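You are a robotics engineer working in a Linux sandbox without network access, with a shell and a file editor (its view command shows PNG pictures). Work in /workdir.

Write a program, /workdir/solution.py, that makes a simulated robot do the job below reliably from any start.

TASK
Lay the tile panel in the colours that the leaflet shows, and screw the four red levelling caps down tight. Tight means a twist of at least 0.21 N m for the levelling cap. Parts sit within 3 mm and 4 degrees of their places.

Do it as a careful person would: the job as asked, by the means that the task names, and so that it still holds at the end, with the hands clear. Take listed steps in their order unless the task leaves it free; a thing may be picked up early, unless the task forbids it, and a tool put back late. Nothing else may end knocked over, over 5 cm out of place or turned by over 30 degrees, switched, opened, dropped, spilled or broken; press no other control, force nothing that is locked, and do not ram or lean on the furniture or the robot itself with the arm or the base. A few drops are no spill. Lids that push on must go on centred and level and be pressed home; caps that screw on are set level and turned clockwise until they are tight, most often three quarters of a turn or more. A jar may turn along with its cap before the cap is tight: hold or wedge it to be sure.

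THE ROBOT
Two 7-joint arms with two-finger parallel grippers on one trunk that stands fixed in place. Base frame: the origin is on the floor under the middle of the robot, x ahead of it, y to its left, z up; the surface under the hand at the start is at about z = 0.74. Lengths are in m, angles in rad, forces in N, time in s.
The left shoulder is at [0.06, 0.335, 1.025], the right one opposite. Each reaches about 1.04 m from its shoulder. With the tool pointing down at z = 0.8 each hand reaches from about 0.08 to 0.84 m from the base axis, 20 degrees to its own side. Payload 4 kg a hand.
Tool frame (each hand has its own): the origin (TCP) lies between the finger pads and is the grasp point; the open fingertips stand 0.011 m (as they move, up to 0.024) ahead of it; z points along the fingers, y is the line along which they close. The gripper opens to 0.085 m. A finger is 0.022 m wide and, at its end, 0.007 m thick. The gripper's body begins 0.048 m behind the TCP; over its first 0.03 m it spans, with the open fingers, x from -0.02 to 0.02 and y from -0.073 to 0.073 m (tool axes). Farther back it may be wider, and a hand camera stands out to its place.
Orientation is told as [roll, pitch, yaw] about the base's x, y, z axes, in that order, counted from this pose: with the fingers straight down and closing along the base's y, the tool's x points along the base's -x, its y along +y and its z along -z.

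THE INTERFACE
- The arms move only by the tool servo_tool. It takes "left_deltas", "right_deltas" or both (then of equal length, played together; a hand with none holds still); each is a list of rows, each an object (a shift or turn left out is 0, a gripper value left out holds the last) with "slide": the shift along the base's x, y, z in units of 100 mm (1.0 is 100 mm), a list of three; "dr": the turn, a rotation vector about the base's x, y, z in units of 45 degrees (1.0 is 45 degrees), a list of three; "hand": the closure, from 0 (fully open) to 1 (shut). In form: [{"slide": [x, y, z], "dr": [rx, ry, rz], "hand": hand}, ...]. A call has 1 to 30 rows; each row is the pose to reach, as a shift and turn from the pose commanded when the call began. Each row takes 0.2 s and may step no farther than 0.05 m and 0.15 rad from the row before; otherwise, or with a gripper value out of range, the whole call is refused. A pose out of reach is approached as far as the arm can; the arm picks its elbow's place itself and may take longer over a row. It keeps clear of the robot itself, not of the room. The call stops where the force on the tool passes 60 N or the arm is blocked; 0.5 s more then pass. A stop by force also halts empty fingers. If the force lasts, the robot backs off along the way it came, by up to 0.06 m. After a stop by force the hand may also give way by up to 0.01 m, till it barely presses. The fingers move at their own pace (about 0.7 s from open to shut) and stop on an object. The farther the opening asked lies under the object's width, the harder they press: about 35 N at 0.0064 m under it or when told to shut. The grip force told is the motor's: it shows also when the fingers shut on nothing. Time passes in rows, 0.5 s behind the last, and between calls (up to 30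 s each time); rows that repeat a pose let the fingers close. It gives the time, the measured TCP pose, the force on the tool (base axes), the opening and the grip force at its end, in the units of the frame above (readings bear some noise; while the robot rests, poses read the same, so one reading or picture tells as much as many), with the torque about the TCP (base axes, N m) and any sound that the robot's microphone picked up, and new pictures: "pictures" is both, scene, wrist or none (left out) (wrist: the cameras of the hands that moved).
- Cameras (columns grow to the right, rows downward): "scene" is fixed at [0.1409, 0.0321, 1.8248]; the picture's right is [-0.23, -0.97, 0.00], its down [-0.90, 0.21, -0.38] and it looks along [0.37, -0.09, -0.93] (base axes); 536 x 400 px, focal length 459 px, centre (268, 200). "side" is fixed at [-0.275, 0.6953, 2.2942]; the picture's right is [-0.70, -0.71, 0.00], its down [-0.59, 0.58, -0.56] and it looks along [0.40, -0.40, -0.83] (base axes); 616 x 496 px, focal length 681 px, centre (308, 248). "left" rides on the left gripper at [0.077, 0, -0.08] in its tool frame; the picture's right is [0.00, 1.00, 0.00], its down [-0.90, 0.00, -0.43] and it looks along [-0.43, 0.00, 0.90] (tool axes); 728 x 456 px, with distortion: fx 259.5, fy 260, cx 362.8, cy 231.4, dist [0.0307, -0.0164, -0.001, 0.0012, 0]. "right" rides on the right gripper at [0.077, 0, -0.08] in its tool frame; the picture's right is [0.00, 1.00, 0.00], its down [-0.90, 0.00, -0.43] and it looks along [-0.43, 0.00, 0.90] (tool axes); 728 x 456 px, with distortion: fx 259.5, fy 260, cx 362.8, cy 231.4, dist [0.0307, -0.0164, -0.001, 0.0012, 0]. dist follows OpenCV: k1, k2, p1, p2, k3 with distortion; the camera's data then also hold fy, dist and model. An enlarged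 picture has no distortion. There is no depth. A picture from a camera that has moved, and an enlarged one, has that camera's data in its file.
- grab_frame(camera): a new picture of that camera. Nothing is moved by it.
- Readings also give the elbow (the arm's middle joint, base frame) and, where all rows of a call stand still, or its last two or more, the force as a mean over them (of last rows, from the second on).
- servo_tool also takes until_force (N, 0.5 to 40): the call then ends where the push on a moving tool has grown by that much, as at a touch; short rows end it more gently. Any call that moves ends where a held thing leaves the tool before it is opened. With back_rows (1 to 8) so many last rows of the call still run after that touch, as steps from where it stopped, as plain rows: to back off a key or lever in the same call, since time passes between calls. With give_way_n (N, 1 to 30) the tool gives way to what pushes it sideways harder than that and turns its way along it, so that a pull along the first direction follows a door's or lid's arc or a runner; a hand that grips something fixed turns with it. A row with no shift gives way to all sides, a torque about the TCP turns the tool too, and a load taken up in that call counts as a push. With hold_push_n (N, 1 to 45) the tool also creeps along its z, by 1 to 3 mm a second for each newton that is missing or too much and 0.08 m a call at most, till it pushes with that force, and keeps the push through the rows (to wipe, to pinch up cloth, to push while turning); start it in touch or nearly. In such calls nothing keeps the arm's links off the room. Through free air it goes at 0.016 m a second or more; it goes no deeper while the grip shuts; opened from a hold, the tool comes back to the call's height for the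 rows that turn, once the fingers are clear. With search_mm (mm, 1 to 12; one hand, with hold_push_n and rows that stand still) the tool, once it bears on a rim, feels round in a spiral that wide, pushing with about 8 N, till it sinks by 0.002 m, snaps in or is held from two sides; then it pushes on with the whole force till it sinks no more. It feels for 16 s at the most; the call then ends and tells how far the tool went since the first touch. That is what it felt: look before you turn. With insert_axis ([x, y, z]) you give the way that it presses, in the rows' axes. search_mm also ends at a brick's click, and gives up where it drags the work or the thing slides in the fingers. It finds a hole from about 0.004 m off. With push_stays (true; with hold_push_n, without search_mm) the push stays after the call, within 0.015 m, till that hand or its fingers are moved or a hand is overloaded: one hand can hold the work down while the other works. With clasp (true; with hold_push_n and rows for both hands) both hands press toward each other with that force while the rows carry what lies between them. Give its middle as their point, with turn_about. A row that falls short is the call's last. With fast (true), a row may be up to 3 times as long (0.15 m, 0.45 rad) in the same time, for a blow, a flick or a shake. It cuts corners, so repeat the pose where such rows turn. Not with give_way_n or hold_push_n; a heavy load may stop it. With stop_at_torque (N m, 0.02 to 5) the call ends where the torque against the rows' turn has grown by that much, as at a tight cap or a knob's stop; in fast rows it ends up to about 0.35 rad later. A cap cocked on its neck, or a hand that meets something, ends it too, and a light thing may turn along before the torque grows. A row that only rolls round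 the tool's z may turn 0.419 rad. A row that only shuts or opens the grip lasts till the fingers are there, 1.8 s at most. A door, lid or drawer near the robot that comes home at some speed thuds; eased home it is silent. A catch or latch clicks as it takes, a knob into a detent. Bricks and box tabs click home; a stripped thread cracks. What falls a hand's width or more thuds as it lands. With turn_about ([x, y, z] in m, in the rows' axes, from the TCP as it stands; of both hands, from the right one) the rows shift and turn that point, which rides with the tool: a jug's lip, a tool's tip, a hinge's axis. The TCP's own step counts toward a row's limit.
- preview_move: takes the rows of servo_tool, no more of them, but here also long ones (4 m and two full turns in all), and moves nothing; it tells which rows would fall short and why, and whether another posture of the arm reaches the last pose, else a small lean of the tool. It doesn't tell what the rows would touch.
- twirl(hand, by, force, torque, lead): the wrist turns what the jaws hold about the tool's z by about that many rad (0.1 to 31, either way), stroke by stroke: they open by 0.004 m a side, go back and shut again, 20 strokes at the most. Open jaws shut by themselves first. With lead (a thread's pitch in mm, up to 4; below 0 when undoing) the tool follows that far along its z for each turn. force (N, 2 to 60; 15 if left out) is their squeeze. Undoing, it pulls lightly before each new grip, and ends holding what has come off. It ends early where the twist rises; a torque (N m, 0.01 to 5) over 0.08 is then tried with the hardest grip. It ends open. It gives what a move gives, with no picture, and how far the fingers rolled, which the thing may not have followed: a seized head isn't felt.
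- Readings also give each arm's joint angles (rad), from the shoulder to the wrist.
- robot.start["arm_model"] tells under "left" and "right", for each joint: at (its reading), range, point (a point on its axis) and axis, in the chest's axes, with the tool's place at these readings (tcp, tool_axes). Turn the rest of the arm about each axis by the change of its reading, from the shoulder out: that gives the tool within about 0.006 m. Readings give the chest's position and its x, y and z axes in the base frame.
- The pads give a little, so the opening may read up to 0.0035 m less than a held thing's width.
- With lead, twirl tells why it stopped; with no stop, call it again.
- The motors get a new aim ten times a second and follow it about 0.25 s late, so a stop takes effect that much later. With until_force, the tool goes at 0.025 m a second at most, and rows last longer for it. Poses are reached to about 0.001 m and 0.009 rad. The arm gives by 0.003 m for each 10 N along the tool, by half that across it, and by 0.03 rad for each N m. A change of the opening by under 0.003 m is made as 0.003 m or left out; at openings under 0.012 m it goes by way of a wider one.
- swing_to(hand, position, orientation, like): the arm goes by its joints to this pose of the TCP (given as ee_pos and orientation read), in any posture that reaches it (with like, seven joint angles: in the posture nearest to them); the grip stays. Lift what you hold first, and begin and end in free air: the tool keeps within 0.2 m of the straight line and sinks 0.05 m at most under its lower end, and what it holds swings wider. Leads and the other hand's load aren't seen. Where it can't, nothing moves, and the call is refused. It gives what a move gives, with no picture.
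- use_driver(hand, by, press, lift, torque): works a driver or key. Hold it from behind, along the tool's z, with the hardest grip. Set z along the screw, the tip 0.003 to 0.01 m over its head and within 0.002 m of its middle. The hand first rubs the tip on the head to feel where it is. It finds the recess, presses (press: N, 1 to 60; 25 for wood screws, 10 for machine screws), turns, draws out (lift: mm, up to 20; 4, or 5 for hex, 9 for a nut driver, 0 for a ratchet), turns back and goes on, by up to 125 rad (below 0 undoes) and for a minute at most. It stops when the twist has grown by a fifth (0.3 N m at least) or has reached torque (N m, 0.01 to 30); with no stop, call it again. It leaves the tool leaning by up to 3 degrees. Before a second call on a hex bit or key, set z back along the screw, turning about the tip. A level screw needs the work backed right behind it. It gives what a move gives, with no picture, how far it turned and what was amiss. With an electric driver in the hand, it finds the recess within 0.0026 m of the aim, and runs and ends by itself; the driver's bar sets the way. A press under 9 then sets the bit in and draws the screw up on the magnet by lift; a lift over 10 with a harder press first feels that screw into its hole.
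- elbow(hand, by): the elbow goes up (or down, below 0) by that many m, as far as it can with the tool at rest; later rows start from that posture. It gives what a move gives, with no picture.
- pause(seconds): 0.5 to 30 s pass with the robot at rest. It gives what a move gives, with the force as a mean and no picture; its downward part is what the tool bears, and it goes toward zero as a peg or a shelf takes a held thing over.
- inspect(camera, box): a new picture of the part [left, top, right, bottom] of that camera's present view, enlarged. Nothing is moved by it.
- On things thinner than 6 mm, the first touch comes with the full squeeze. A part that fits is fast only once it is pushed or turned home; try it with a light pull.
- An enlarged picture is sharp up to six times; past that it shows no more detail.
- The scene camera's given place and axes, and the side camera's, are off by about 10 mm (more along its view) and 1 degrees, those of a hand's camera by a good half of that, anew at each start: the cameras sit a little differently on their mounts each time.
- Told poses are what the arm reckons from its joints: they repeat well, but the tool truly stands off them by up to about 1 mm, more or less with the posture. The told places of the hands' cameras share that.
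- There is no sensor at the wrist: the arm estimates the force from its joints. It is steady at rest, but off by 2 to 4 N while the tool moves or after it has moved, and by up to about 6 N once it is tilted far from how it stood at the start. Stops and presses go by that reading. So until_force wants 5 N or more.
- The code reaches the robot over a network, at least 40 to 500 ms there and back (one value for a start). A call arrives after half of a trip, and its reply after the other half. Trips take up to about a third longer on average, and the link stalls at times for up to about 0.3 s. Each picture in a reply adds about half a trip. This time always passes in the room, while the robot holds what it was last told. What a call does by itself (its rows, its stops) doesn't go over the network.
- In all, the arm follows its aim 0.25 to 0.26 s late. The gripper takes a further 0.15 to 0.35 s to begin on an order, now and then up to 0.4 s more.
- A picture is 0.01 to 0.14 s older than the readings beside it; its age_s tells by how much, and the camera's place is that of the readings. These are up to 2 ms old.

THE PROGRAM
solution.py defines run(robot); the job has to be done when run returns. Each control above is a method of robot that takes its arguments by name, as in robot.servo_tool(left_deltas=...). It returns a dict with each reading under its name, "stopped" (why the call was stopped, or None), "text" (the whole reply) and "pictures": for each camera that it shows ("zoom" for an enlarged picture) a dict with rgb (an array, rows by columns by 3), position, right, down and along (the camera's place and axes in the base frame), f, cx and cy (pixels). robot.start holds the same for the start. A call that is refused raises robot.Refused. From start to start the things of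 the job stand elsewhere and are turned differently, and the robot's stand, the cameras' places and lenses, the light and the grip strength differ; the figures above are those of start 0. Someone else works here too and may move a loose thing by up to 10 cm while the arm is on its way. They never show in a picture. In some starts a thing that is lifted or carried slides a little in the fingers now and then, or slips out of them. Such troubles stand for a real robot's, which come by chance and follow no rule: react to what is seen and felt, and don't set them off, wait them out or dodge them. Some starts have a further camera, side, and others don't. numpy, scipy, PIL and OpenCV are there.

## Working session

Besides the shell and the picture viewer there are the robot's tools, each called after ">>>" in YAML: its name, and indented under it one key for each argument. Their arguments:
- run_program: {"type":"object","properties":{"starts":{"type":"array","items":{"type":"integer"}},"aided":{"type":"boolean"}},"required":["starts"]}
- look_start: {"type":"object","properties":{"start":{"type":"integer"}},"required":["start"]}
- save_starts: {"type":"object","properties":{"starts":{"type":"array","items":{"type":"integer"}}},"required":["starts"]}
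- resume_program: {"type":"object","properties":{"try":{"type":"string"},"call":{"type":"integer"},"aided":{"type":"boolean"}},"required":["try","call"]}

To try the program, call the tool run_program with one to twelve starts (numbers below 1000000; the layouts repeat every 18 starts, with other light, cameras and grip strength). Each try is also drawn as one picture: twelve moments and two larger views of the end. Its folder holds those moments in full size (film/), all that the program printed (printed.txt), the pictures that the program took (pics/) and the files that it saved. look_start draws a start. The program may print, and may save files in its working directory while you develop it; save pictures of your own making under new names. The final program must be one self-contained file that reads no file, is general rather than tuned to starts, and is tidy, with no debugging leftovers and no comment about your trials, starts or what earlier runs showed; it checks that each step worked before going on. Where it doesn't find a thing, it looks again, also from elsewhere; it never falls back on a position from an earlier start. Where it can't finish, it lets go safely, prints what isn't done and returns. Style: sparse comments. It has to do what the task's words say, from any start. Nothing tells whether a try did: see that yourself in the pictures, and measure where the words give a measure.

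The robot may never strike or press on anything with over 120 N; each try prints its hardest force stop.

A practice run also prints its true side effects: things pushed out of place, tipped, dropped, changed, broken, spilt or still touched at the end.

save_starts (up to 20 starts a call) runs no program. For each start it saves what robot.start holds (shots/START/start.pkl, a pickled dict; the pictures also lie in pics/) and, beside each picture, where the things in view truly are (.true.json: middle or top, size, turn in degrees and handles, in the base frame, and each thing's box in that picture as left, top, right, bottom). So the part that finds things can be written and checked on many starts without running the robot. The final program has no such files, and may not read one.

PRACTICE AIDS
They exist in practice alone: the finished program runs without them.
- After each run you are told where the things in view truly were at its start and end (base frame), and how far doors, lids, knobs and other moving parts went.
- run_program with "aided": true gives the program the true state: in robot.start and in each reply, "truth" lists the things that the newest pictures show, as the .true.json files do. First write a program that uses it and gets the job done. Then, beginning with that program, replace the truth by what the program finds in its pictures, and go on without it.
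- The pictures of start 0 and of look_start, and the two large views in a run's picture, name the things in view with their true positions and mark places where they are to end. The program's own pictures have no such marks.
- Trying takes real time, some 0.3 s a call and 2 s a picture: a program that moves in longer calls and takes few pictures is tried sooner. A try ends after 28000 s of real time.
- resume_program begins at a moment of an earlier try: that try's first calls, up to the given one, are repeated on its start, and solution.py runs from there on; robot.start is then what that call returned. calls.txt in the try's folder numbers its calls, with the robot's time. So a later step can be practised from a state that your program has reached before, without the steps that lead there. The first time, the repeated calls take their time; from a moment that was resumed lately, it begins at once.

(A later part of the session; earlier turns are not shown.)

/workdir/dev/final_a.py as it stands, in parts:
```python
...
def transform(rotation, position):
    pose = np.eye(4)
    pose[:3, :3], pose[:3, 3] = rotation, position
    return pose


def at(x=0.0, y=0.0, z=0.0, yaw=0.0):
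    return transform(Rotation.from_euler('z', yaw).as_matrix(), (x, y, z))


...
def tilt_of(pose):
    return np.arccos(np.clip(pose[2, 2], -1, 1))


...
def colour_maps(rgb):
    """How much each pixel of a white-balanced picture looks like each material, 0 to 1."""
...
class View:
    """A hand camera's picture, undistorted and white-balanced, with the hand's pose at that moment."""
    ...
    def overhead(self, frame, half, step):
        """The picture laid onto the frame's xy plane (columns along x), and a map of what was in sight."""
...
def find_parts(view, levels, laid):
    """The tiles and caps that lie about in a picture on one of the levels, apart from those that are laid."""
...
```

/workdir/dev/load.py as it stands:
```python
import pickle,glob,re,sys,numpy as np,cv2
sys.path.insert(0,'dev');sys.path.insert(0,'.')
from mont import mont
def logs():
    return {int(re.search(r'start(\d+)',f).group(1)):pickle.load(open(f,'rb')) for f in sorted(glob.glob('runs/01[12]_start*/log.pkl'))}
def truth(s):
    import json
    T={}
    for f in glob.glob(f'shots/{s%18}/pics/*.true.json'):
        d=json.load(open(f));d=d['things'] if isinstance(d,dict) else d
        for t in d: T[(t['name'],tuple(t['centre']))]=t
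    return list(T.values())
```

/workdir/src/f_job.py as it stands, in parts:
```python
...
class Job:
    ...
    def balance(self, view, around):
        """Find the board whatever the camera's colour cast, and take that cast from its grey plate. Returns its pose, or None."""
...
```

>>> run_program:
  starts: [30006,30007,30008,30009,30010,30011,30012,30013,30014]

```text
start 30006: the program ran to its end; ended at 965 s after 402 calls; force stops 0; side effects: none; picture: runs/039_start30006/film.png
truly, at the start (base frame, m): tile backer board middle [0.535, 0.013, 0.763], turned -89.0 degrees; green wall tile middle [0.514, 0.335, 0.755], turned -97.0 degrees; white wall tile middle [0.656, 0.317, 0.755], turned -97.0 degrees; white half tile middle [0.51, -0.398, 0.755], turned -85.0 degrees; yellow wall tile middle [0.429, -0.405, 0.755], turned 104.0 degrees; green half tile middle [0.479, -0.273, 0.755], turned 7.0 degrees; white wall tile middle [0.421, 0.418, 0.755], turned -144.0 degrees; green wall tile middle [0.585, 0.326, 0.755], turned -97.0 degrees; blue border tile middle [0.566, -0.345, 0.755], turned -85.0 degrees; blue border tile middle [0.613, -0.341, 0.755], turned -85.0 degrees; levelling cap middle [0.671, -0.252, 0.761], turned 24.0 degrees; levelling cap middle [0.666, -0.312, 0.761], turned -85.0 degrees; levelling cap middle [0.671, -0.36, 0.761], turned -85.0 degrees; levelling cap middle [0.675, -0.408, 0.761], turned -85.0 degrees; small tile board middle [0.549, -0.346, 0.744], turned -85.0 degrees; long tile board middle [0.549, 0.331, 0.744], turned -97.0 degrees
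truly, at the end (base frame, m): tile backer board middle [0.535, 0.013, 0.763], turned -89.0 degrees; green wall tile middle [0.475, 0.085, 0.767], turned -89.0 degrees; white wall tile middle [0.478, -0.061, 0.767], turned -89.0 degrees; white half tile middle [0.524, 0.122, 0.767], turned -89.0 degrees; yellow wall tile middle [0.526, 0.013, 0.767], turned 91.0 degrees; green half tile middle [0.529, -0.096, 0.767], turned 91.0 degrees; white wall tile middle [0.575, 0.086, 0.767], turned 91.0 degrees; green wall tile middle [0.578, -0.058, 0.767], turned -89.0 degrees; blue border tile middle [0.615, -0.058, 0.767], turned -89.0 degrees; blue border tile middle [0.612, 0.087, 0.767], turned -89.0 degrees; levelling cap middle [0.55, 0.086, 0.785], turned -171.0 degrees; levelling cap middle [0.502, 0.013, 0.785], turned 79.0 degrees; levelling cap middle [0.553, -0.059, 0.785], turned 111.0 degrees; levelling cap middle [0.602, 0.015, 0.785], turned 147.0 degrees; small tile board middle [0.549, -0.346, 0.744], turned -85.0 degrees; long tile board middle [0.549, 0.331, 0.744], turned -97.0 degrees
The panel is laid and its four caps are tight.

start 30007: the program ran to its end; ended at 989 s after 395 calls; force stops 0; side effects: none; picture: runs/039_start30007/film.png
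truly, at the start (base frame, m): tile backer board middle [0.543, 0.08, 0.763], turned 167.0 degrees; green wall tile middle [0.515, 0.378, 0.755], turned -96.0 degrees; white wall tile middle [0.659, 0.364, 0.755], turned -96.0 degrees; white half tile middle [0.482, -0.312, 0.755], turned -98.0 degrees; yellow wall tile middle [0.417, -0.254, 0.755], turned -98.0 degrees; green half tile middle [0.496, -0.217, 0.755], turned -98.0 degrees; white wall tile middle [0.417, 0.328, 0.755], turned -113.0 degrees; green wall tile middle [0.587, 0.371, 0.755], turned -96.0 degrees; blue border tile middle [0.541, -0.35, 0.755], turned 84.0 degrees; blue border tile middle [0.595, -0.28, 0.755], turned -98.0 degrees; levelling cap middle [0.656, -0.195, 0.761], turned -152.0 degrees; levelling cap middle [0.653, -0.265, 0.761], turned -98.0 degrees; levelling cap middle [0.646, -0.312, 0.761], turned -98.0 degrees; levelling cap middle [0.639, -0.36, 0.761], turned -98.0 degrees; small tile board middle [0.531, -0.271, 0.744], turned -98.0 degrees; long tile board middle [0.551, 0.375, 0.744], turned -96.0 degrees
truly, at the end (base frame, m): tile backer board middle [0.543, 0.08, 0.763], turned 167.0 degrees; green wall tile middle [0.627, 0.12, 0.767], turned -13.0 degrees; white wall tile middle [0.604, 0.023, 0.767], turned 167.0 degrees; white half tile middle [0.651, 0.063, 0.767], turned -13.0 degrees; yellow wall tile middle [0.545, 0.088, 0.767], turned -13.0 degrees; green half tile middle [0.439, 0.113, 0.767], turned -13.0 degrees; white wall tile middle [0.486, 0.153, 0.767], turned 167.0 degrees; green wall tile middle [0.462, 0.056, 0.767], turned 167.0 degrees; blue border tile middle [0.596, -0.014, 0.767], turned 167.0 degrees; blue border tile middle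 [0.455, 0.019, 0.767], turned -13.0 degrees; levelling cap middle [0.528, 0.015, 0.785], turned 42.0 degrees; levelling cap middle [0.55, 0.112, 0.785], turned 100.0 degrees; levelling cap middle [0.61, 0.047, 0.785], turned 43.0 degrees; levelling cap middle [0.468, 0.08, 0.785], turned 42.0 degrees; long tile board middle [0.551, 0.375, 0.744], turned -96.0 degrees; small tile board middle [0.531, -0.271, 0.744], turned -98.0 degrees
The panel is laid and its four caps are tight.

start 30008: the program ran to its end; ended at 1058 s after 374 calls; force stops 0; side effects: none; picture: runs/039_start30008/film.png
truly, at the start (base frame, m): tile backer board middle [0.57, 0.098, 0.763], turned -61.0 degrees; green wall tile middle [0.504, 0.42, 0.755], turned -90.0 degrees; white wall tile middle [0.674, 0.479, 0.755], turned 79.0 degrees; white half tile middle [0.515, -0.277, 0.755], turned -90.0 degrees; yellow wall tile middle [0.448, -0.248, 0.755], turned 88.0 degrees; green half tile middle [0.515, -0.181, 0.755], turned -90.0 degrees; white wall tile middle [0.406, 0.388, 0.755], turned -116.0 degrees; green wall tile middle [0.576, 0.42, 0.755], turned -90.0 degrees; blue border tile middle [0.575, -0.228, 0.755], turned -90.0 degrees; blue border tile middle [0.632, -0.306, 0.755], turned 89.0 degrees; levelling cap middle [0.62, -0.171, 0.761], turned -176.0 degrees; levelling cap middle [0.678, -0.203, 0.761], turned -90.0 degrees; levelling cap middle [0.678, -0.251, 0.761], turned -90.0 degrees; levelling cap middle [0.678, -0.299, 0.761], turned -90.0 degrees; long tile board middle [0.54, 0.42, 0.744], turned -90.0 degrees; small tile board middle [0.558, -0.228, 0.744], turned -90.0 degrees
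truly, at the end (base frame, m): tile backer board middle [0.57, 0.098, 0.763], turned -61.0 degrees; green wall tile middle [0.484, 0.134, 0.767], turned -61.0 degrees; white wall tile middle [0.554, 0.007, 0.767], turned 119.0 degrees; white half tile middle [0.51, 0.189, 0.767], turned -61.0 degrees; yellow wall tile middle [0.562, 0.095, 0.767], turned 119.0 degrees; green half tile middle [0.616, -0.001, 0.767], turned -61.0 degrees; white wall tile middle [0.572, 0.182, 0.767], turned -61.0 degrees; green wall tile middle [0.641, 0.054, 0.767], turned 119.0 degrees; blue border tile middle [0.604, 0.2, 0.767], turned -61.0 degrees; blue border tile middle [0.674, 0.073, 0.767], turned 119.0 degrees; levelling cap middle [0.628, 0.131, 0.785], turned 1.0 degrees; levelling cap middle [0.541, 0.082, 0.785], turned 144.0 degrees; levelling cap middle [0.55, 0.17, 0.785], turned 144.0 degrees; levelling cap middle [0.62, 0.043, 0.785], turned 19.0 degrees; long tile board middle [0.54, 0.42, 0.744], turned -90.0 degrees; small tile board middle [0.558, -0.228, 0.744], turned -90.0 degrees
The panel is laid and its four caps are tight.

start 30009: the program ran to its end; ended at 1088 s after 463 calls; force stops 0; side effects: none; picture: runs/039_start30009/film.png
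truly, at the start (base frame, m): tile backer board middle [0.598, 0.086, 0.763], turned -82.0 degrees; green wall tile middle [0.631, 0.453, 0.755], turned -97.0 degrees; white wall tile middle [0.778, 0.503, 0.755], turned 75.0 degrees; white half tile middle [0.593, -0.261, 0.755], turned 177.0 degrees; yellow wall tile middle [0.522, -0.234, 0.755], turned -93.0 degrees; green half tile middle [0.596, -0.19, 0.755], turned -93.0 degrees; white wall tile middle [0.559, 0.462, 0.755], turned -97.0 degrees; green wall tile middle [0.702, 0.444, 0.755], turned -97.0 degrees; blue border tile middle [0.653, -0.242, 0.755], turned -93.0 degrees; blue border tile middle [0.7, -0.244, 0.755], turned -93.0 degrees; levelling cap middle [0.77, -0.157, 0.761], turned -61.0 degrees; levelling cap middle [0.758, -0.224, 0.761], turned -93.0 degrees; levelling cap middle [0.755, -0.271, 0.761], turned -93.0 degrees; levelling cap middle [0.752, -0.319, 0.761], turned -93.0 degrees; small tile board middle [0.636, -0.241, 0.744], turned -93.0 degrees; long tile board middle [0.667, 0.448, 0.744], turned -97.0 degrees
truly, at the end (base frame, m): tile backer board middle [0.598, 0.086, 0.763], turned -82.0 degrees; green wall tile middle [0.531, 0.15, 0.767], turned -82.0 degrees; white wall tile middle [0.63, 0.163, 0.767], turned 98.0 degrees; white half tile middle [0.576, 0.193, 0.767], turned -82.0 degrees; yellow wall tile middle [0.59, 0.085, 0.767], turned -82.0 degrees; green half tile middle [0.604, -0.022, 0.767], turned -82.0 degrees; white wall tile middle [0.55, 0.007, 0.767], turned -82.0 degrees; green wall tile middle [0.649, 0.02, 0.767], turned -83.0 degrees; blue border tile middle [0.667, 0.169, 0.767], turned -82.0 degrees; blue border tile middle [0.686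, 0.025, 0.767], turned -82.0 degrees; levelling cap middle [0.664, 0.095, 0.785], turned 87.0 degrees; levelling cap middle [0.624, 0.017, 0.785], turned 92.0 degrees; levelling cap middle [0.605, 0.16, 0.785], turned 119.0 degrees; levelling cap middle [0.565, 0.082, 0.785], turned 88.0 degrees; long tile board middle [0.667, 0.448, 0.744], turned -97.0 degrees; small tile board middle [0.636, -0.241, 0.744], turned -93.0 degrees
The panel is laid and its four caps are tight.

start 30010: the program ran to its end; ended at 990 s after 456 calls; force stops 0; side effects: none; picture: runs/039_start30010/film.png
truly, at the start (base frame, m): tile backer board middle [0.596, 0.007, 0.763], turned -163.0 degrees; green wall tile middle [0.56, 0.315, 0.755], turned -98.0 degrees; white wall tile middle [0.729, 0.368, 0.755], turned -112.0 degrees; white half tile middle [0.527, -0.385, 0.755], turned -94.0 degrees; yellow wall tile middle [0.458, -0.333, 0.755], turned -94.0 degrees; green half tile middle [0.533, -0.29, 0.755], turned -94.0 degrees; white wall tile middle [0.488, 0.325, 0.755], turned -98.0 degrees; green wall tile middle [0.631, 0.305, 0.755], turned -98.0 degrees; blue border tile middle [0.59, -0.341, 0.755], turned -94.0 degrees; blue border tile middle [0.637, -0.345, 0.755], turned -94.0 degrees; levelling cap middle [0.698, -0.277, 0.761], turned -94.0 degrees; levelling cap middle [0.694, -0.324, 0.761], turned -94.0 degrees; levelling cap middle [0.691, -0.372, 0.761], turned -94.0 degrees; levelling cap middle [0.678, -0.439, 0.761], turned 43.0 degrees; long tile board middle [0.595, 0.31, 0.744], turned -98.0 degrees; small tile board middle [0.573, -0.34, 0.744], turned -94.0 degrees
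truly, at the end (base frame, m): tile backer board middle [0.595, 0.007, 0.763], turned -163.0 degrees; green wall tile middle [0.647, 0.085, 0.767], turned 17.0 degrees; white wall tile middle [0.677, -0.011, 0.767], turned -163.0 degrees; white half tile middle [0.696, 0.047, 0.767], turned 17.0 degrees; yellow wall tile middle [0.592, 0.015, 0.767], turned 18.0 degrees; green half tile middle [0.489, -0.017, 0.767], turned 17.0 degrees; white wall tile middle [0.509, 0.041, 0.767], turned -163.0 degrees; green wall tile middle [0.538, -0.054, 0.767], turned -163.0 degrees; blue border tile middle [0.55, -0.09, 0.767], turned 17.0 degrees; blue border tile middle [0.688, -0.047, 0.767], turned 17.0 degrees; levelling cap middle [0.531, -0.03, 0.785], turned 59.0 degrees; levelling cap middle [0.615, -0.057, 0.785], turned 133.0 degrees; levelling cap middle [0.585, 0.039, 0.785], turned -118.0 degrees; levelling cap middle [0.67, 0.013, 0.785], turned -82.0 degrees; small tile board middle [0.573, -0.34, 0.744], turned -94.0 degrees; long tile board middle [0.595, 0.31, 0.744], turned -98.0 degrees
The panel is laid and its four caps are tight.

start 30011: the program ran to its end; ended at 1013 s after 418 calls; force stops 0; side effects: none; picture: runs/039_start30011/film.png
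truly, at the start (base frame, m): tile backer board middle [0.579, 0.069, 0.763], turned 174.0 degrees; green wall tile middle [0.559, 0.312, 0.755], turned 106.0 degrees; white wall tile middle [0.686, 0.418, 0.755], turned -77.0 degrees; white half tile middle [0.556, -0.343, 0.755], turned -64.0 degrees; yellow wall tile middle [0.463, -0.324, 0.755], turned -70.0 degrees; green half tile middle [0.543, -0.213, 0.755], turned -84.0 degrees; white wall tile middle [0.476, 0.368, 0.755], turned -77.0 degrees; green wall tile middle [0.625, 0.416, 0.755], turned -78.0 degrees; blue border tile middle [0.607, -0.255, 0.755], turned -84.0 degrees; blue border tile middle [0.662, -0.333, 0.755], turned -88.0 degrees; levelling cap middle [0.702, -0.173, 0.761], turned -84.0 degrees; levelling cap middle [0.707, -0.221, 0.761], turned -84.0 degrees; levelling cap middle [0.712, -0.268, 0.761], turned -84.0 degrees; levelling cap middle [0.728, -0.329, 0.761], turned 140.0 degrees; small tile board middle [0.59, -0.256, 0.744], turned -84.0 degrees; long tile board middle [0.581, 0.393, 0.744], turned -77.0 degrees
truly, at the end (base frame, m): tile backer board middle [0.579, 0.07, 0.763], turned 174.0 degrees; green wall tile middle [0.657, 0.12, 0.767], turned 174.0 degrees; white wall tile middle [0.646, 0.02, 0.767], turned 173.0 degrees; white half tile middle [0.687, 0.066, 0.767], turned -6.0 degrees; yellow wall tile middle [0.579, 0.078, 0.767], turned -6.0 degrees; green half tile middle [0.471, 0.089, 0.767], turned -6.0 degrees; white wall tile middle [0.513, 0.136, 0.767], turned 174.0 degrees; green wall tile middle [0.502, 0.035, 0.767], turned 174.0 degrees; blue border tile middle [0.498, -0.002, 0.767], turned -6.0 degrees; blue border tile middle [0.642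, -0.018, 0.767], turned -6.0 degrees; levelling cap middle [0.571, 0.003, 0.785], turned 132.0 degrees; levelling cap middle [0.505, 0.061, 0.785], turned 109.0 degrees; levelling cap middle [0.649, 0.045, 0.785], turned 71.0 degrees; levelling cap middle [0.582, 0.102, 0.785], turned -25.0 degrees; long tile board middle [0.581, 0.393, 0.744], turned -77.0 degrees; small tile board middle [0.59, -0.256, 0.744], turned -84.0 degrees
The panel is laid and its four caps are tight.

start 30012: the program ran to its end; ended at 381 s after 151 calls; force stops 0; side effects: none; picture: runs/039_start30012/film.png
truly, at the start (base frame, m): tile backer board middle [0.696, 0.007, 0.763], turned -89.0 degrees; green wall tile middle [0.62, 0.352, 0.755], turned -104.0 degrees; white wall tile middle [0.779, 0.28, 0.755], turned -121.0 degrees; white half tile middle [0.607, -0.419, 0.755], turned -76.0 degrees; yellow wall tile middle [0.525, -0.39, 0.755], turned -76.0 degrees; green half tile middle [0.584, -0.326, 0.755], turned -76.0 degrees; white wall tile middle [0.511, 0.315, 0.755], turned 92.0 degrees; green wall tile middle [0.69, 0.335, 0.755], turned -104.0 degrees; blue border tile middle [0.653, -0.358, 0.755], turned -76.0 degrees; blue border tile middle [0.699, -0.347, 0.755], turned -76.0 degrees; levelling cap middle [0.73, -0.233, 0.759], turned 167.0 degrees; levelling cap middle [0.748, -0.31, 0.761], turned -76.0 degrees; levelling cap middle [0.759, -0.357, 0.761], turned -76.0 degrees; levelling cap middle [0.755, -0.405, 0.761], turned 14.0 degrees; small tile board middle [0.637, -0.362, 0.744], turned -76.0 degrees; long tile board middle [0.655, 0.343, 0.744], turned -104.0 degrees
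truly, at the end (base frame, m): tile backer board middle [0.611, 0.009, 0.763], turned -89.0 degrees; green wall tile middle [0.62, 0.352, 0.755], turned -104.0 degrees; white wall tile middle [0.779, 0.28, 0.755], turned -121.0 degrees; white half tile middle [0.601, 0.117, 0.767], turned -88.0 degrees; yellow wall tile middle [0.525, -0.39, 0.755], turned -76.0 degrees; green half tile middle [0.584, -0.326, 0.755], turned -76.0 degrees; white wall tile middle [0.556, -0.065, 0.767], turned 92.0 degrees; green wall tile middle [0.552, 0.079, 0.767], turned -88.0 degrees; blue border tile middle [0.653, -0.358, 0.755], turned -76.0 degrees; blue border tile middle [0.699, -0.347, 0.755], turned -76.0 degrees; levelling cap middle [0.73, -0.233, 0.759], turned 167.0 degrees; levelling cap middle [0.748, -0.31, 0.761], turned -76.0 degrees; levelling cap middle [0.759, -0.357, 0.761], turned -76.0 degrees; levelling cap middle [0.755, -0.405, 0.761], turned 14.0 degrees; small tile board middle [0.637, -0.362, 0.744], turned -76.0 degrees; long tile board middle [0.655, 0.343, 0.744], turned -104.0 degrees
Stopped: no yellow long tile could be picked up.
Not done: yellow long tile, green half tile, white long tile, green long tile, blue border tile, blue border tile, levelling cap, levelling cap, levelling cap, levelling cap

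start 30013: the program ran to its end; ended at 1094 s after 490 calls; force stops 0; side effects: none; picture: runs/039_start30013/film.png
truly, at the start (base frame, m): tile backer board middle [0.667, 0.084, 0.763], turned -83.0 degrees; green wall tile middle [0.588, 0.462, 0.755], turned -94.0 degrees; white wall tile middle [0.757, 0.394, 0.755], turned 77.0 degrees; white half tile middle [0.594, -0.272, 0.755], turned -89.0 degrees; yellow wall tile middle [0.502, -0.291, 0.755], turned -114.0 degrees; green half tile middle [0.529, -0.163, 0.755], turned 143.0 degrees; white wall tile middle [0.516, 0.467, 0.755], turned -94.0 degrees; green wall tile middle [0.66, 0.457, 0.755], turned -94.0 degrees; blue border tile middle [0.654, -0.223, 0.755], turned -89.0 degrees; blue border tile middle [0.701, -0.223, 0.755], turned -89.0 degrees; levelling cap middle [0.775, -0.13, 0.761], turned -124.0 degrees; levelling cap middle [0.757, -0.198, 0.761], turned -89.0 degrees; levelling cap middle [0.757, -0.246, 0.761], turned -89.0 degrees; levelling cap middle [0.758, -0.294, 0.761], turned -89.0 degrees; small tile board middle [0.637, -0.224, 0.744], turned -89.0 degrees; long tile board middle [0.624, 0.46, 0.744], turned -94.0 degrees
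truly, at the end (base frame, m): tile backer board middle [0.66, 0.084, 0.763], turned -84.0 degrees; green wall tile middle [0.71, 0.017, 0.767], turned -84.0 degrees; white wall tile middle [0.694, 0.161, 0.767], turned 96.0 degrees; white half tile middle [0.64, 0.192, 0.767], turned -83.0 degrees; yellow wall tile middle [0.652, 0.083, 0.767], turned -83.0 degrees; green half tile middle [0.664, -0.025, 0.767], turned 96.0 degrees; white wall tile middle [0.61, 0.006, 0.767], turned -84.0 degrees; green wall tile middle [0.595, 0.149, 0.767], turned -84.0 degrees; blue border tile middle [0.747, 0.021, 0.767], turned -83.0 degrees; blue border tile middle [0.731, 0.165, 0.767], turned -83.0 degrees; levelling cap middle [0.727, 0.092, 0.785], turned 120.0 degrees; levelling cap middle [0.685, 0.014, 0.785], turned 117.0 degrees; levelling cap middle [0.669, 0.158, 0.785], turned 116.0 degrees; levelling cap middle [0.628, 0.081, 0.785], turned 151.0 degrees; long tile board middle [0.624, 0.46, 0.744], turned -94.0 degrees
The panel is laid and its four caps are tight.

start 30014: the program ran to its end; ended at 928 s after 384 calls; force stops 0; side effects: none; picture: runs/039_start30014/film.png
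truly, at the start (base frame, m): tile backer board middle [0.479, -0.01, 0.763], turned -168.0 degrees; green wall tile middle [0.488, 0.34, 0.755], turned -67.0 degrees; white wall tile middle [0.621, 0.396, 0.755], turned -67.0 degrees; white half tile middle [0.447, -0.335, 0.755], turned -85.0 degrees; yellow wall tile middle [0.371, -0.293, 0.755], turned -85.0 degrees; green half tile middle [0.438, -0.239, 0.755], turned -85.0 degrees; white wall tile middle [0.397, 0.347, 0.755], turned -74.0 degrees; green wall tile middle [0.555, 0.368, 0.755], turned -67.0 degrees; blue border tile middle [0.502, -0.281, 0.755], turned -85.0 degrees; blue border tile middle [0.549, -0.277, 0.755], turned -85.0 degrees; levelling cap middle [0.598, -0.2, 0.761], turned -85.0 degrees; levelling cap middle [0.603, -0.248, 0.761], turned -85.0 degrees; levelling cap middle [0.607, -0.296, 0.761], turned -85.0 degrees; levelling cap middle [0.606, -0.366, 0.761], turned 147.0 degrees; small tile board middle [0.485, -0.283, 0.744], turned -85.0 degrees; tile leaflet middle [0.847, 0.078, 0.873], turned -94.0 degrees
truly, at the end (base frame, m): tile backer board middle [0.479, -0.01, 0.763], turned -168.0 degrees; green wall tile middle [0.416, -0.066, 0.767], turned -168.0 degrees; white wall tile middle [0.396, 0.033, 0.767], turned -168.0 degrees; white half tile middle [0.583, 0.02, 0.767], turned 12.0 degrees; yellow wall tile middle [0.477, -0.002, 0.767], turned 12.0 degrees; green half tile middle [0.37, -0.024, 0.767], turned 12.0 degrees; white wall tile middle [0.558, -0.036, 0.767], turned -168.0 degrees; green wall tile middle [0.538, 0.062, 0.767], turned 12.0 degrees; blue border tile middle [0.565, -0.073, 0.767], turned 12.0 degrees; blue border tile middle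 [0.423, -0.102, 0.767], turned 12.0 degrees; levelling cap middle [0.411, -0.041, 0.785], turned 115.0 degrees; levelling cap middle [0.472, 0.022, 0.785], turned 90.0 degrees; levelling cap middle [0.553, -0.012, 0.785], turned 92.0 degrees; levelling cap middle [0.492, -0.075, 0.785], turned -25.0 degrees; long tile board middle [0.521, 0.354, 0.744], turned -67.0 degrees; small tile board middle [0.485, -0.283, 0.744], turned -85.0 degrees
The panel is laid and its four caps are tight.
```

```bash
cd /workdir; ls runs/039_start30012/pics/*.png | xargs -n1 basename | tr '\n' ' '; cat runs/039_start30012/pics/004_right.json; python3 - <<'E'
import cv2,glob,numpy as np
F=sorted(glob.glob('runs/039_start30012/pics/*_right.png'))
sel=F[1:4]+F[-9:]
print(sel)
ims=[cv2.resize(cv2.imread(f),None,fx=.7,fy=.7,interpolation=cv2.INTER_AREA) for f in sel]
cv2.imwrite('v/a.png',np.vstack([np.hstack(ims[k:k+3]) for k in range(0,12,3)]))
E
```

```text
000_left.png 000_right.png 000_scene.png 000_side.png 004_right.png 006_right.png 011_left.png 013_left.png 017_right.png 020_right.png 022_right.png 025_right.png 028_right.png 032_left.png 035_left.png 037_left.png 040_left.png 043_left.png 048_left.png 049_zoom.png 052_left.png 063_left.png 066_left.png 073_left.png 075_left.png 082_left.png 089_left.png 096_left.png 098_left.png 104_left.png 113_right.png 115_right.png 122_right.png 124_right.png 130_right.png 138_left.png 140_left.png 142_left.png 147_right.png 149_right.png 151_right.png 155_left.png 157_left.png 159_left.png 162_right.png 165_right.png 167_right.png 171_left.png 173_left.png 175_left.png 178_right.png 181_right.png 183_right.png {"position": [0.6007, -0.1623, 1.1096], "right": [1.0, -0.0015, 0.0031], "down": [-0.0028, -0.9023, 0.4312], "along": [0.0021, -0.4312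, -0.9023], "f": 259.5, "cx": 362.8, "cy": 231.4, "fy": 260.0, "dist": [0.0307, -0.0164, -0.001, 0.0012, 0], "model": "radial", "age_s": 0.033}['runs/039_start30012/pics/004_right.png', 'runs/039_start30012/pics/006_right.png', 'runs/039_start30012/pics/017_right.png', 'runs/039_start30012/pics/147_right.png', 'runs/039_start30012/pics/149_right.png', 'runs/039_start30012/pics/151_right.png', 'runs/039_start30012/pics/162_right.png', 'runs/039_start30012/pics/165_right.png', 'runs/039_start30012/pics/167_right.png', 'runs/039_start30012/pics/178_right.png', 'runs/039_start30012/pics/181_right.png', 'runs/039_start30012/pics/183_right.png']
```

View /workdir/v/a.png

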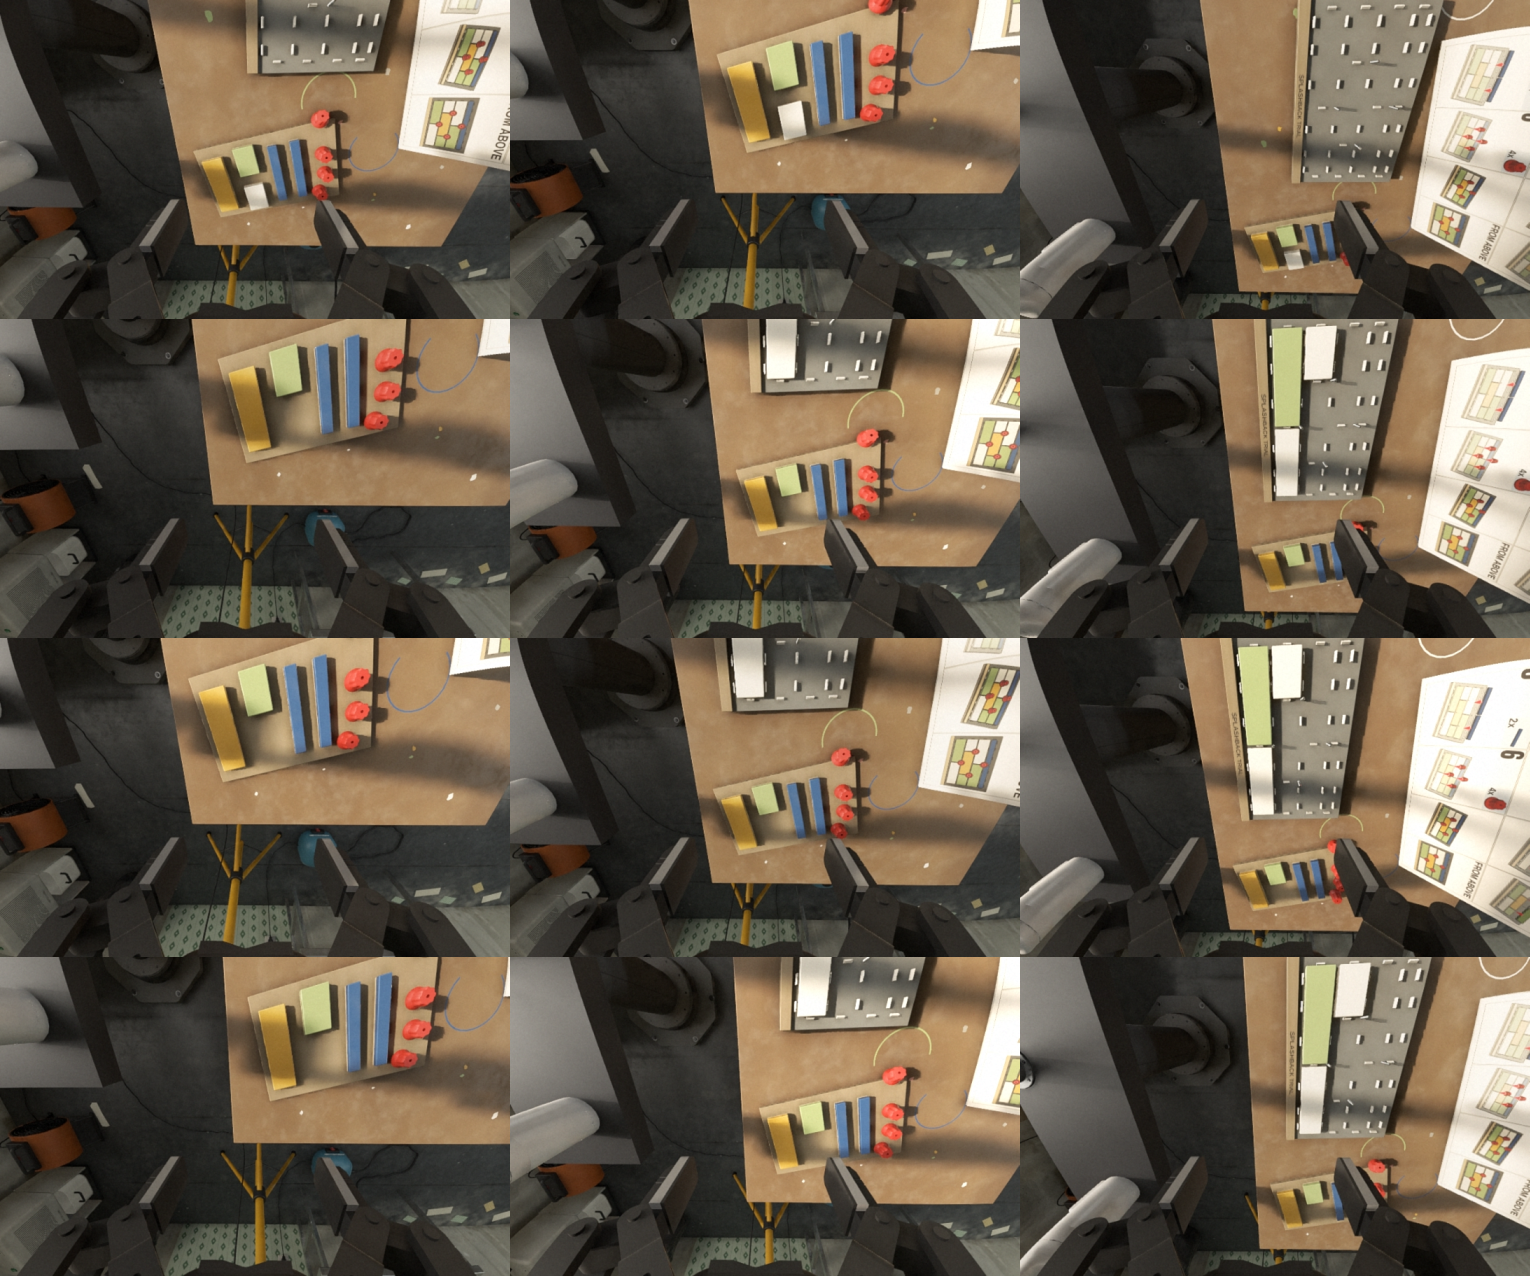

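```bash
cd /workdir; cat dev/sh.py; cat > dev/pv.py <<'E'
# views from a try's saved pictures (told camera place)
exec(open('dev/rl.py').read())
import json
MOUNT=None
class PA:
    def __init__(s,cam,cast,w):
        global MOUNT
        s.mount=transform(np.array([[0,1,0],[0.9023,0,0.4312],[0.4312,0,-0.9023]]).T,(-0.077,0,0.08));s.cam=cam;s.cast=np.float32(cast);s.w=w
    def measured(s): return s.cam@np.linalg.inv(s.mount)
    def width(s): return s.w
def pview(path,cast=(1,1,1),w=0.085):
    p=json.load(open(path[:-3]+'json'));p['rgb']=cv2.imread(path)[...,::-1].copy()
    U,_,W=np.linalg.svd(np.array([p[k] for k in('right','down','along')]).T)
    return View(p,PA(transform(U@W,p['position']),cast,w))
def pcast(path):
    v=pview(path);j=Job.__new__(Job);j.laid=[]
    return j.balance(v,at(0.58,0,0.761)),v.arm.cast
E
cat > dev/t4.py <<'E'
exec(open('dev/pv.py').read())
D='runs/039_start30012/pics/'
b,cast=pcast(D+'017_right.png');print(b is not None,cast)
ims=[]
for n in('006','147','162'):
    v=pview(D+n+'_right.png',cast);print(v.hand[:3,3].round(3),tilt_of(v.hand))
    rgb,seen=v.overhead(at(0.6,-0.37,0.759),(0.2,0.15),0.0012)
    m=colour_maps(rgb);l=np.log(rgb+2);warm=l[...,0]-l[...,1];cool=l[...,2]-l[...,1];br=rgb.mean(-1);print('level',np.median(br[m['wood']>.5]))
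    g=lambda a,lo,hi:np.dstack([np.clip((a-lo)/(hi-lo),0,1)*255]*3)
    ims.append(np.hstack([rgb,g(m['yellow'],0,1),g(-cool,0,1),g(warm,0,.5),g(m['wood'],0,1)]))
    P=find_parts(v,(0.74,0.749),[]);print([(str(p),round(p.share,2)) for p in P])
    t=at(0.525,-0.39,0.761,np.radians(-76))
    for x in(-.05,-.025,0,.025,.05):
        for nm,y in(('tile',0),('beside',0.04)):
            c=np.median(v.overhead(t@at(x,y),(.004,.004),.002)[0].reshape(-1,3),0);l=np.log(c+2);print('  ',nm,x,c.round(),'warm %.2f cool %.2f'%(l[0]-l[1],l[2]-l[1]),end='')
        print()
cv2.imwrite('v/a.png',np.vstack(ims).clip(0,255).astype('u1')[...,::-1])
E
python3 dev/t4.py
```

```text
exec(open('dev/rl.py').read())
import json
class R0: pass
def shot(s):
    rb=R0();rb.start=pickle.load(open(f'shots/{s}/start.pkl','rb'));out=[]
    for h in('left','right'):
        arm=Arm(rb,h);v=View(rb.start['pictures'][h],arm);T=json.load(open(f'shots/{s}/pics/000_{h}.true.json'))['things']
        b=[t for t in T if 'backer' in t['name']]
        B=at(*b[0]['centre'][:2],0.761,np.radians(b[0]['yaw'])) if b else None
        out.append((v,B,tparts({'truth':T})))
    return out
True [1.0905453 1.0243568 0.885098 ]
[ 0.551 -0.419  1.03 ] 0.009399987633147878
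level 128.58546
[('green half tile', np.float64(0.97)), ('white half tile', np.float64(0.98)), ('blue border tile', np.float64(0.92)), ('blue border tile', np.float64(0.96)), ('levelling cap', np.float64(0.88)), ('levelling cap', np.float64(0.9)), ('levelling cap', np.float64(0.92))]
   tile -0.05 [197. 165.  80.] warm 0.17 cool -0.71   beside -0.05 [142. 128. 107.] warm 0.10 cool -0.18
   tile -0.025 [141. 112.  56.] warm 0.22 cool -0.68   beside -0.025 [66. 60. 49.] warm 0.11 cool -0.19
   tile 0 [139. 110.  51.] warm 0.23 cool -0.75   beside 0 [75. 68. 59.] warm 0.09 cool -0.14
   tile 0.025 [141. 111.  52.] warm 0.23 cool -0.74   beside 0.025 [62. 54. 44.] warm 0.13 cool -0.21
   tile 0.05 [155. 125.  60.] warm 0.21 cool -0.72   beside 0.05 [60. 53. 43.] warm 0.12 cool -0.21
[ 0.531 -0.44   1.03 ] 0.008958911910946167
level 120.09076
[('green half tile', np.float64(0.98)), ('blue border tile', np.float64(0.86)), ('blue border tile', np.float64(0.94)), ('levelling cap', np.float64(0.85)), ('levelling cap', np.float64(0.94)), ('levelling cap', np.float64(0.9))]
   tile -0.05 [192. 163.  78.] warm 0.16 cool -0.72   beside -0.05 [151. 137. 112.] warm 0.10 cool -0.20
   tile -0.025 [136. 109.  53.] warm 0.22 cool -0.70   beside -0.025 [66. 61. 48.] warm 0.09 cool -0.23
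   tile 0 [130. 102.  46.] warm 0.24 cool -0.77   beside 0 [67. 62. 53.] warm 0.09 cool -0.14
   tile 0.025 [125.  97.  41.] warm 0.25 cool -0.83   beside 0.025 [71. 66. 57.] warm 0.07 cool -0.14
   tile 0.05 [128. 101.  47.] warm 0.23 cool -0.75   beside 0.05 [73. 67. 59.] warm 0.08 cool -0.13
[ 0.581 -0.44   1.03 ] 0.00902582021874955
level 131.08113
[('green half tile', np.float64(0.98)), ('white half tile', np.float64(0.81)), ('blue border tile', np.float64(0.96)), ('blue border tile', np.float64(0.86)), ('levelling cap', np.float64(0.91)), ('levelling cap', np.float64(0.94)), ('levelling cap', np.float64(0.92))]
   tile -0.05 [206. 175.  85.] warm 0.16 cool -0.71   beside -0.05 [120. 108.  89.] warm 0.10 cool -0.19
   tile -0.025 [148. 119.  60.] warm 0.21 cool -0.68   beside -0.025 [69. 62. 51.] warm 0.11 cool -0.18
   tile 0 [143. 115.  57.] warm 0.22 cool -0.68   beside 0 [73. 66. 57.] warm 0.10 cool -0.15
   tile 0.025 [138. 109.  53.] warm 0.23 cool -0.70   beside 0.025 [75. 68. 60.] warm 0.09 cool -0.12
   tile 0.05 [143. 113.  55.] warm 0.23 cool -0.70   beside 0.05 [75. 68. 59.] warm 0.08 cool -0.15
```

View /workdir/v/a.png

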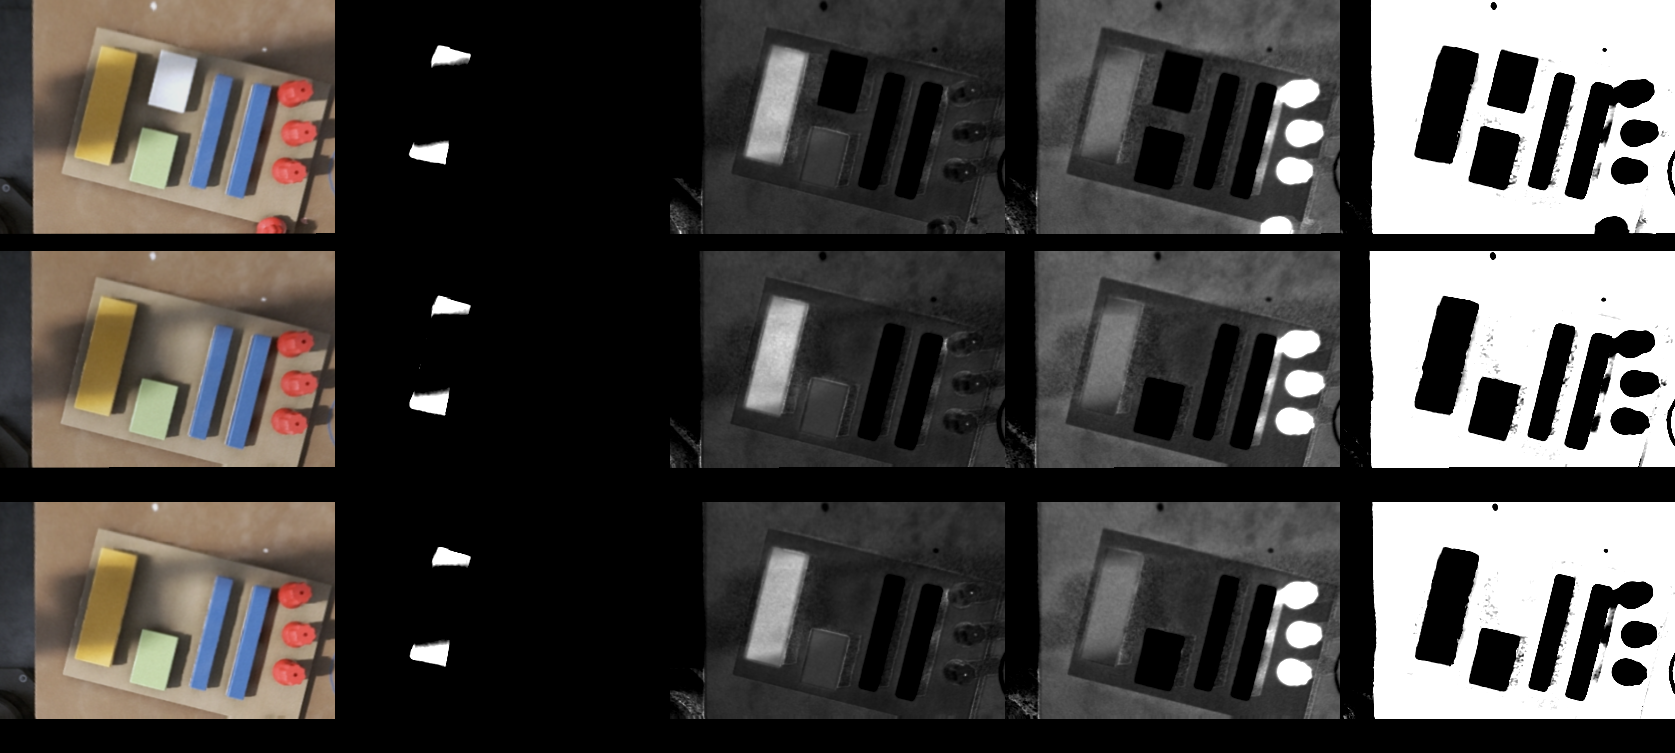

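>>> save_starts:
  starts: [3000,3001,3002,3003,3004,3005,3006,3007,3008,3009,3010,3011,3012,3013,3014,3015,3016,3017,3018,3019]

```text
shots/3000: start.pkl, pics/000_scene.true.json, pics/000_right.true.json, pics/000_left.true.json, pics/000_side.true.json
shots/3001: start.pkl, pics/000_scene.true.json, pics/000_right.true.json, pics/000_left.true.json, pics/000_side.true.json
shots/3002: start.pkl, pics/000_scene.true.json, pics/000_right.true.json, pics/000_left.true.json, pics/000_side.true.json
shots/3003: start.pkl, pics/000_scene.true.json, pics/000_right.true.json, pics/000_left.true.json, pics/000_side.true.json
shots/3004: start.pkl, pics/000_scene.true.json, pics/000_right.true.json, pics/000_left.true.json, pics/000_side.true.json
shots/3005: start.pkl, pics/000_scene.true.json, pics/000_right.true.json, pics/000_left.true.json, pics/000_side.true.json
shots/3006: start.pkl, pics/000_scene.true.json, pics/000_right.true.json, pics/000_left.true.json, pics/000_side.true.json
shots/3007: start.pkl, pics/000_scene.true.json, pics/000_right.true.json, pics/000_left.true.json, pics/000_side.true.json
shots/3008: start.pkl, pics/000_scene.true.json, pics/000_right.true.json, pics/000_left.true.json, pics/000_side.true.json
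shots/3009: start.pkl, pics/000_scene.true.json, pics/000_right.true.json, pics/000_left.true.json, pics/000_side.true.json
shots/3010: start.pkl, pics/000_scene.true.json, pics/000_right.true.json, pics/000_left.true.json, pics/000_side.true.json
shots/3011: start.pkl, pics/000_scene.true.json, pics/000_right.true.json, pics/000_left.true.json, pics/000_side.true.json
shots/3012: start.pkl, pics/000_scene.true.json, pics/000_right.true.json, pics/000_left.true.json, pics/000_side.true.json
shots/3013: start.pkl, pics/000_scene.true.json, pics/000_right.true.json, pics/000_left.true.json, pics/000_side.true.json
shots/3014: start.pkl, pics/000_scene.true.json, pics/000_right.true.json, pics/000_left.true.json, pics/000_side.true.json
shots/3015: start.pkl, pics/000_scene.true.json, pics/000_right.true.json, pics/000_left.true.json, pics/000_side.true.json
shots/3016: start.pkl, pics/000_scene.true.json, pics/000_right.true.json, pics/000_left.true.json, pics/000_side.true.json
shots/3017: start.pkl, pics/000_scene.true.json, pics/000_right.true.json, pics/000_left.true.json, pics/000_side.true.json
shots/3018: start.pkl, pics/000_scene.true.json, pics/000_right.true.json, pics/000_left.true.json, pics/000_side.true.json
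shots/3019: start.pkl, pics/000_scene.true.json, pics/000_right.true.json, pics/000_left.true.json, pics/000_side.true.json
```

```bash
cd /workdir; du -sh shots runs; df -h . | tail -1
```

```text
647M	shots
5.3G	runs
/dev/vda        252G  7.5G   74G  10% /
```

>>> save_starts:
  starts: [3020,3021,3022,3023,3024,3025,3026,3027,3028,3029,3030,3031,3032,3033,3034,3035,3036,3037,3038,3039]

```text
shots/3020: start.pkl, pics/000_scene.true.json, pics/000_right.true.json, pics/000_left.true.json, pics/000_side.true.json
shots/3021: start.pkl, pics/000_scene.true.json, pics/000_right.true.json, pics/000_left.true.json, pics/000_side.true.json
shots/3022: start.pkl, pics/000_scene.true.json, pics/000_right.true.json, pics/000_left.true.json, pics/000_side.true.json
shots/3023: start.pkl, pics/000_scene.true.json, pics/000_right.true.json, pics/000_left.true.json, pics/000_side.true.json
shots/3024: start.pkl, pics/000_scene.true.json, pics/000_right.true.json, pics/000_left.true.json, pics/000_side.true.json
shots/3025: start.pkl, pics/000_scene.true.json, pics/000_right.true.json, pics/000_left.true.json, pics/000_side.true.json
shots/3026: start.pkl, pics/000_scene.true.json, pics/000_right.true.json, pics/000_left.true.json, pics/000_side.true.json
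shots/3027: start.pkl, pics/000_scene.true.json, pics/000_right.true.json, pics/000_left.true.json, pics/000_side.true.json
shots/3028: start.pkl, pics/000_scene.true.json, pics/000_right.true.json, pics/000_left.true.json, pics/000_side.true.json
shots/3029: start.pkl, pics/000_scene.true.json, pics/000_right.true.json, pics/000_left.true.json, pics/000_side.true.json
shots/3030: start.pkl, pics/000_scene.true.json, pics/000_right.true.json, pics/000_left.true.json, pics/000_side.true.json
shots/3031: start.pkl, pics/000_scene.true.json, pics/000_right.true.json, pics/000_left.true.json, pics/000_side.true.json
shots/3032: start.pkl, pics/000_scene.true.json, pics/000_right.true.json, pics/000_left.true.json, pics/000_side.true.json
shots/3033: start.pkl, pics/000_scene.true.json, pics/000_right.true.json, pics/000_left.true.json, pics/000_side.true.json
shots/3034: start.pkl, pics/000_scene.true.json, pics/000_right.true.json, pics/000_left.true.json, pics/000_side.true.json
shots/3035: start.pkl, pics/000_scene.true.json, pics/000_right.true.json, pics/000_left.true.json, pics/000_side.true.json
shots/3036: start.pkl, pics/000_scene.true.json, pics/000_right.true.json, pics/000_left.true.json, pics/000_side.true.json
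shots/3037: start.pkl, pics/000_scene.true.json, pics/000_right.true.json, pics/000_left.true.json, pics/000_side.true.json
shots/3038: start.pkl, pics/000_scene.true.json, pics/000_right.true.json, pics/000_left.true.json, pics/000_side.true.json
shots/3039: start.pkl, pics/000_scene.true.json, pics/000_right.true.json, pics/000_left.true.json, pics/000_side.true.json
```

>>> save_starts:
  starts: [3040,3041,3042,3043,3044,3045,3046,3047,3048,3049,3050,3051,3052,3053,3054,3055,3056,3057,3058,3059]

```text
shots/3040: start.pkl, pics/000_scene.true.json, pics/000_right.true.json, pics/000_left.true.json, pics/000_side.true.json
shots/3041: start.pkl, pics/000_scene.true.json, pics/000_right.true.json, pics/000_left.true.json, pics/000_side.true.json
shots/3042: start.pkl, pics/000_scene.true.json, pics/000_right.true.json, pics/000_left.true.json, pics/000_side.true.json
shots/3043: start.pkl, pics/000_scene.true.json, pics/000_right.true.json, pics/000_left.true.json, pics/000_side.true.json
shots/3044: start.pkl, pics/000_scene.true.json, pics/000_right.true.json, pics/000_left.true.json, pics/000_side.true.json
shots/3045: start.pkl, pics/000_scene.true.json, pics/000_right.true.json, pics/000_left.true.json, pics/000_side.true.json
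shots/3046: start.pkl, pics/000_scene.true.json, pics/000_right.true.json, pics/000_left.true.json, pics/000_side.true.json
shots/3047: start.pkl, pics/000_scene.true.json, pics/000_right.true.json, pics/000_left.true.json, pics/000_side.true.json
shots/3048: start.pkl, pics/000_scene.true.json, pics/000_right.true.json, pics/000_left.true.json, pics/000_side.true.json
shots/3049: start.pkl, pics/000_scene.true.json, pics/000_right.true.json, pics/000_left.true.json, pics/000_side.true.json
shots/3050: start.pkl, pics/000_scene.true.json, pics/000_right.true.json, pics/000_left.true.json, pics/000_side.true.json
shots/3051: start.pkl, pics/000_scene.true.json, pics/000_right.true.json, pics/000_left.true.json, pics/000_side.true.json
shots/3052: start.pkl, pics/000_scene.true.json, pics/000_right.true.json, pics/000_left.true.json, pics/000_side.true.json
shots/3053: start.pkl, pics/000_scene.true.json, pics/000_right.true.json, pics/000_left.true.json, pics/000_side.true.json
shots/3054: start.pkl, pics/000_scene.true.json, pics/000_right.true.json, pics/000_left.true.json, pics/000_side.true.json
shots/3055: start.pkl, pics/000_scene.true.json, pics/000_right.true.json, pics/000_left.true.json, pics/000_side.true.json
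shots/3056: start.pkl, pics/000_scene.true.json, pics/000_right.true.json, pics/000_left.true.json, pics/000_side.true.json
shots/3057: start.pkl, pics/000_scene.true.json, pics/000_right.true.json, pics/000_left.true.json, pics/000_side.true.json
shots/3058: start.pkl, pics/000_scene.true.json, pics/000_right.true.json, pics/000_left.true.json, pics/000_side.true.json
shots/3059: start.pkl, pics/000_scene.true.json, pics/000_right.true.json, pics/000_left.true.json, pics/000_side.true.json
```

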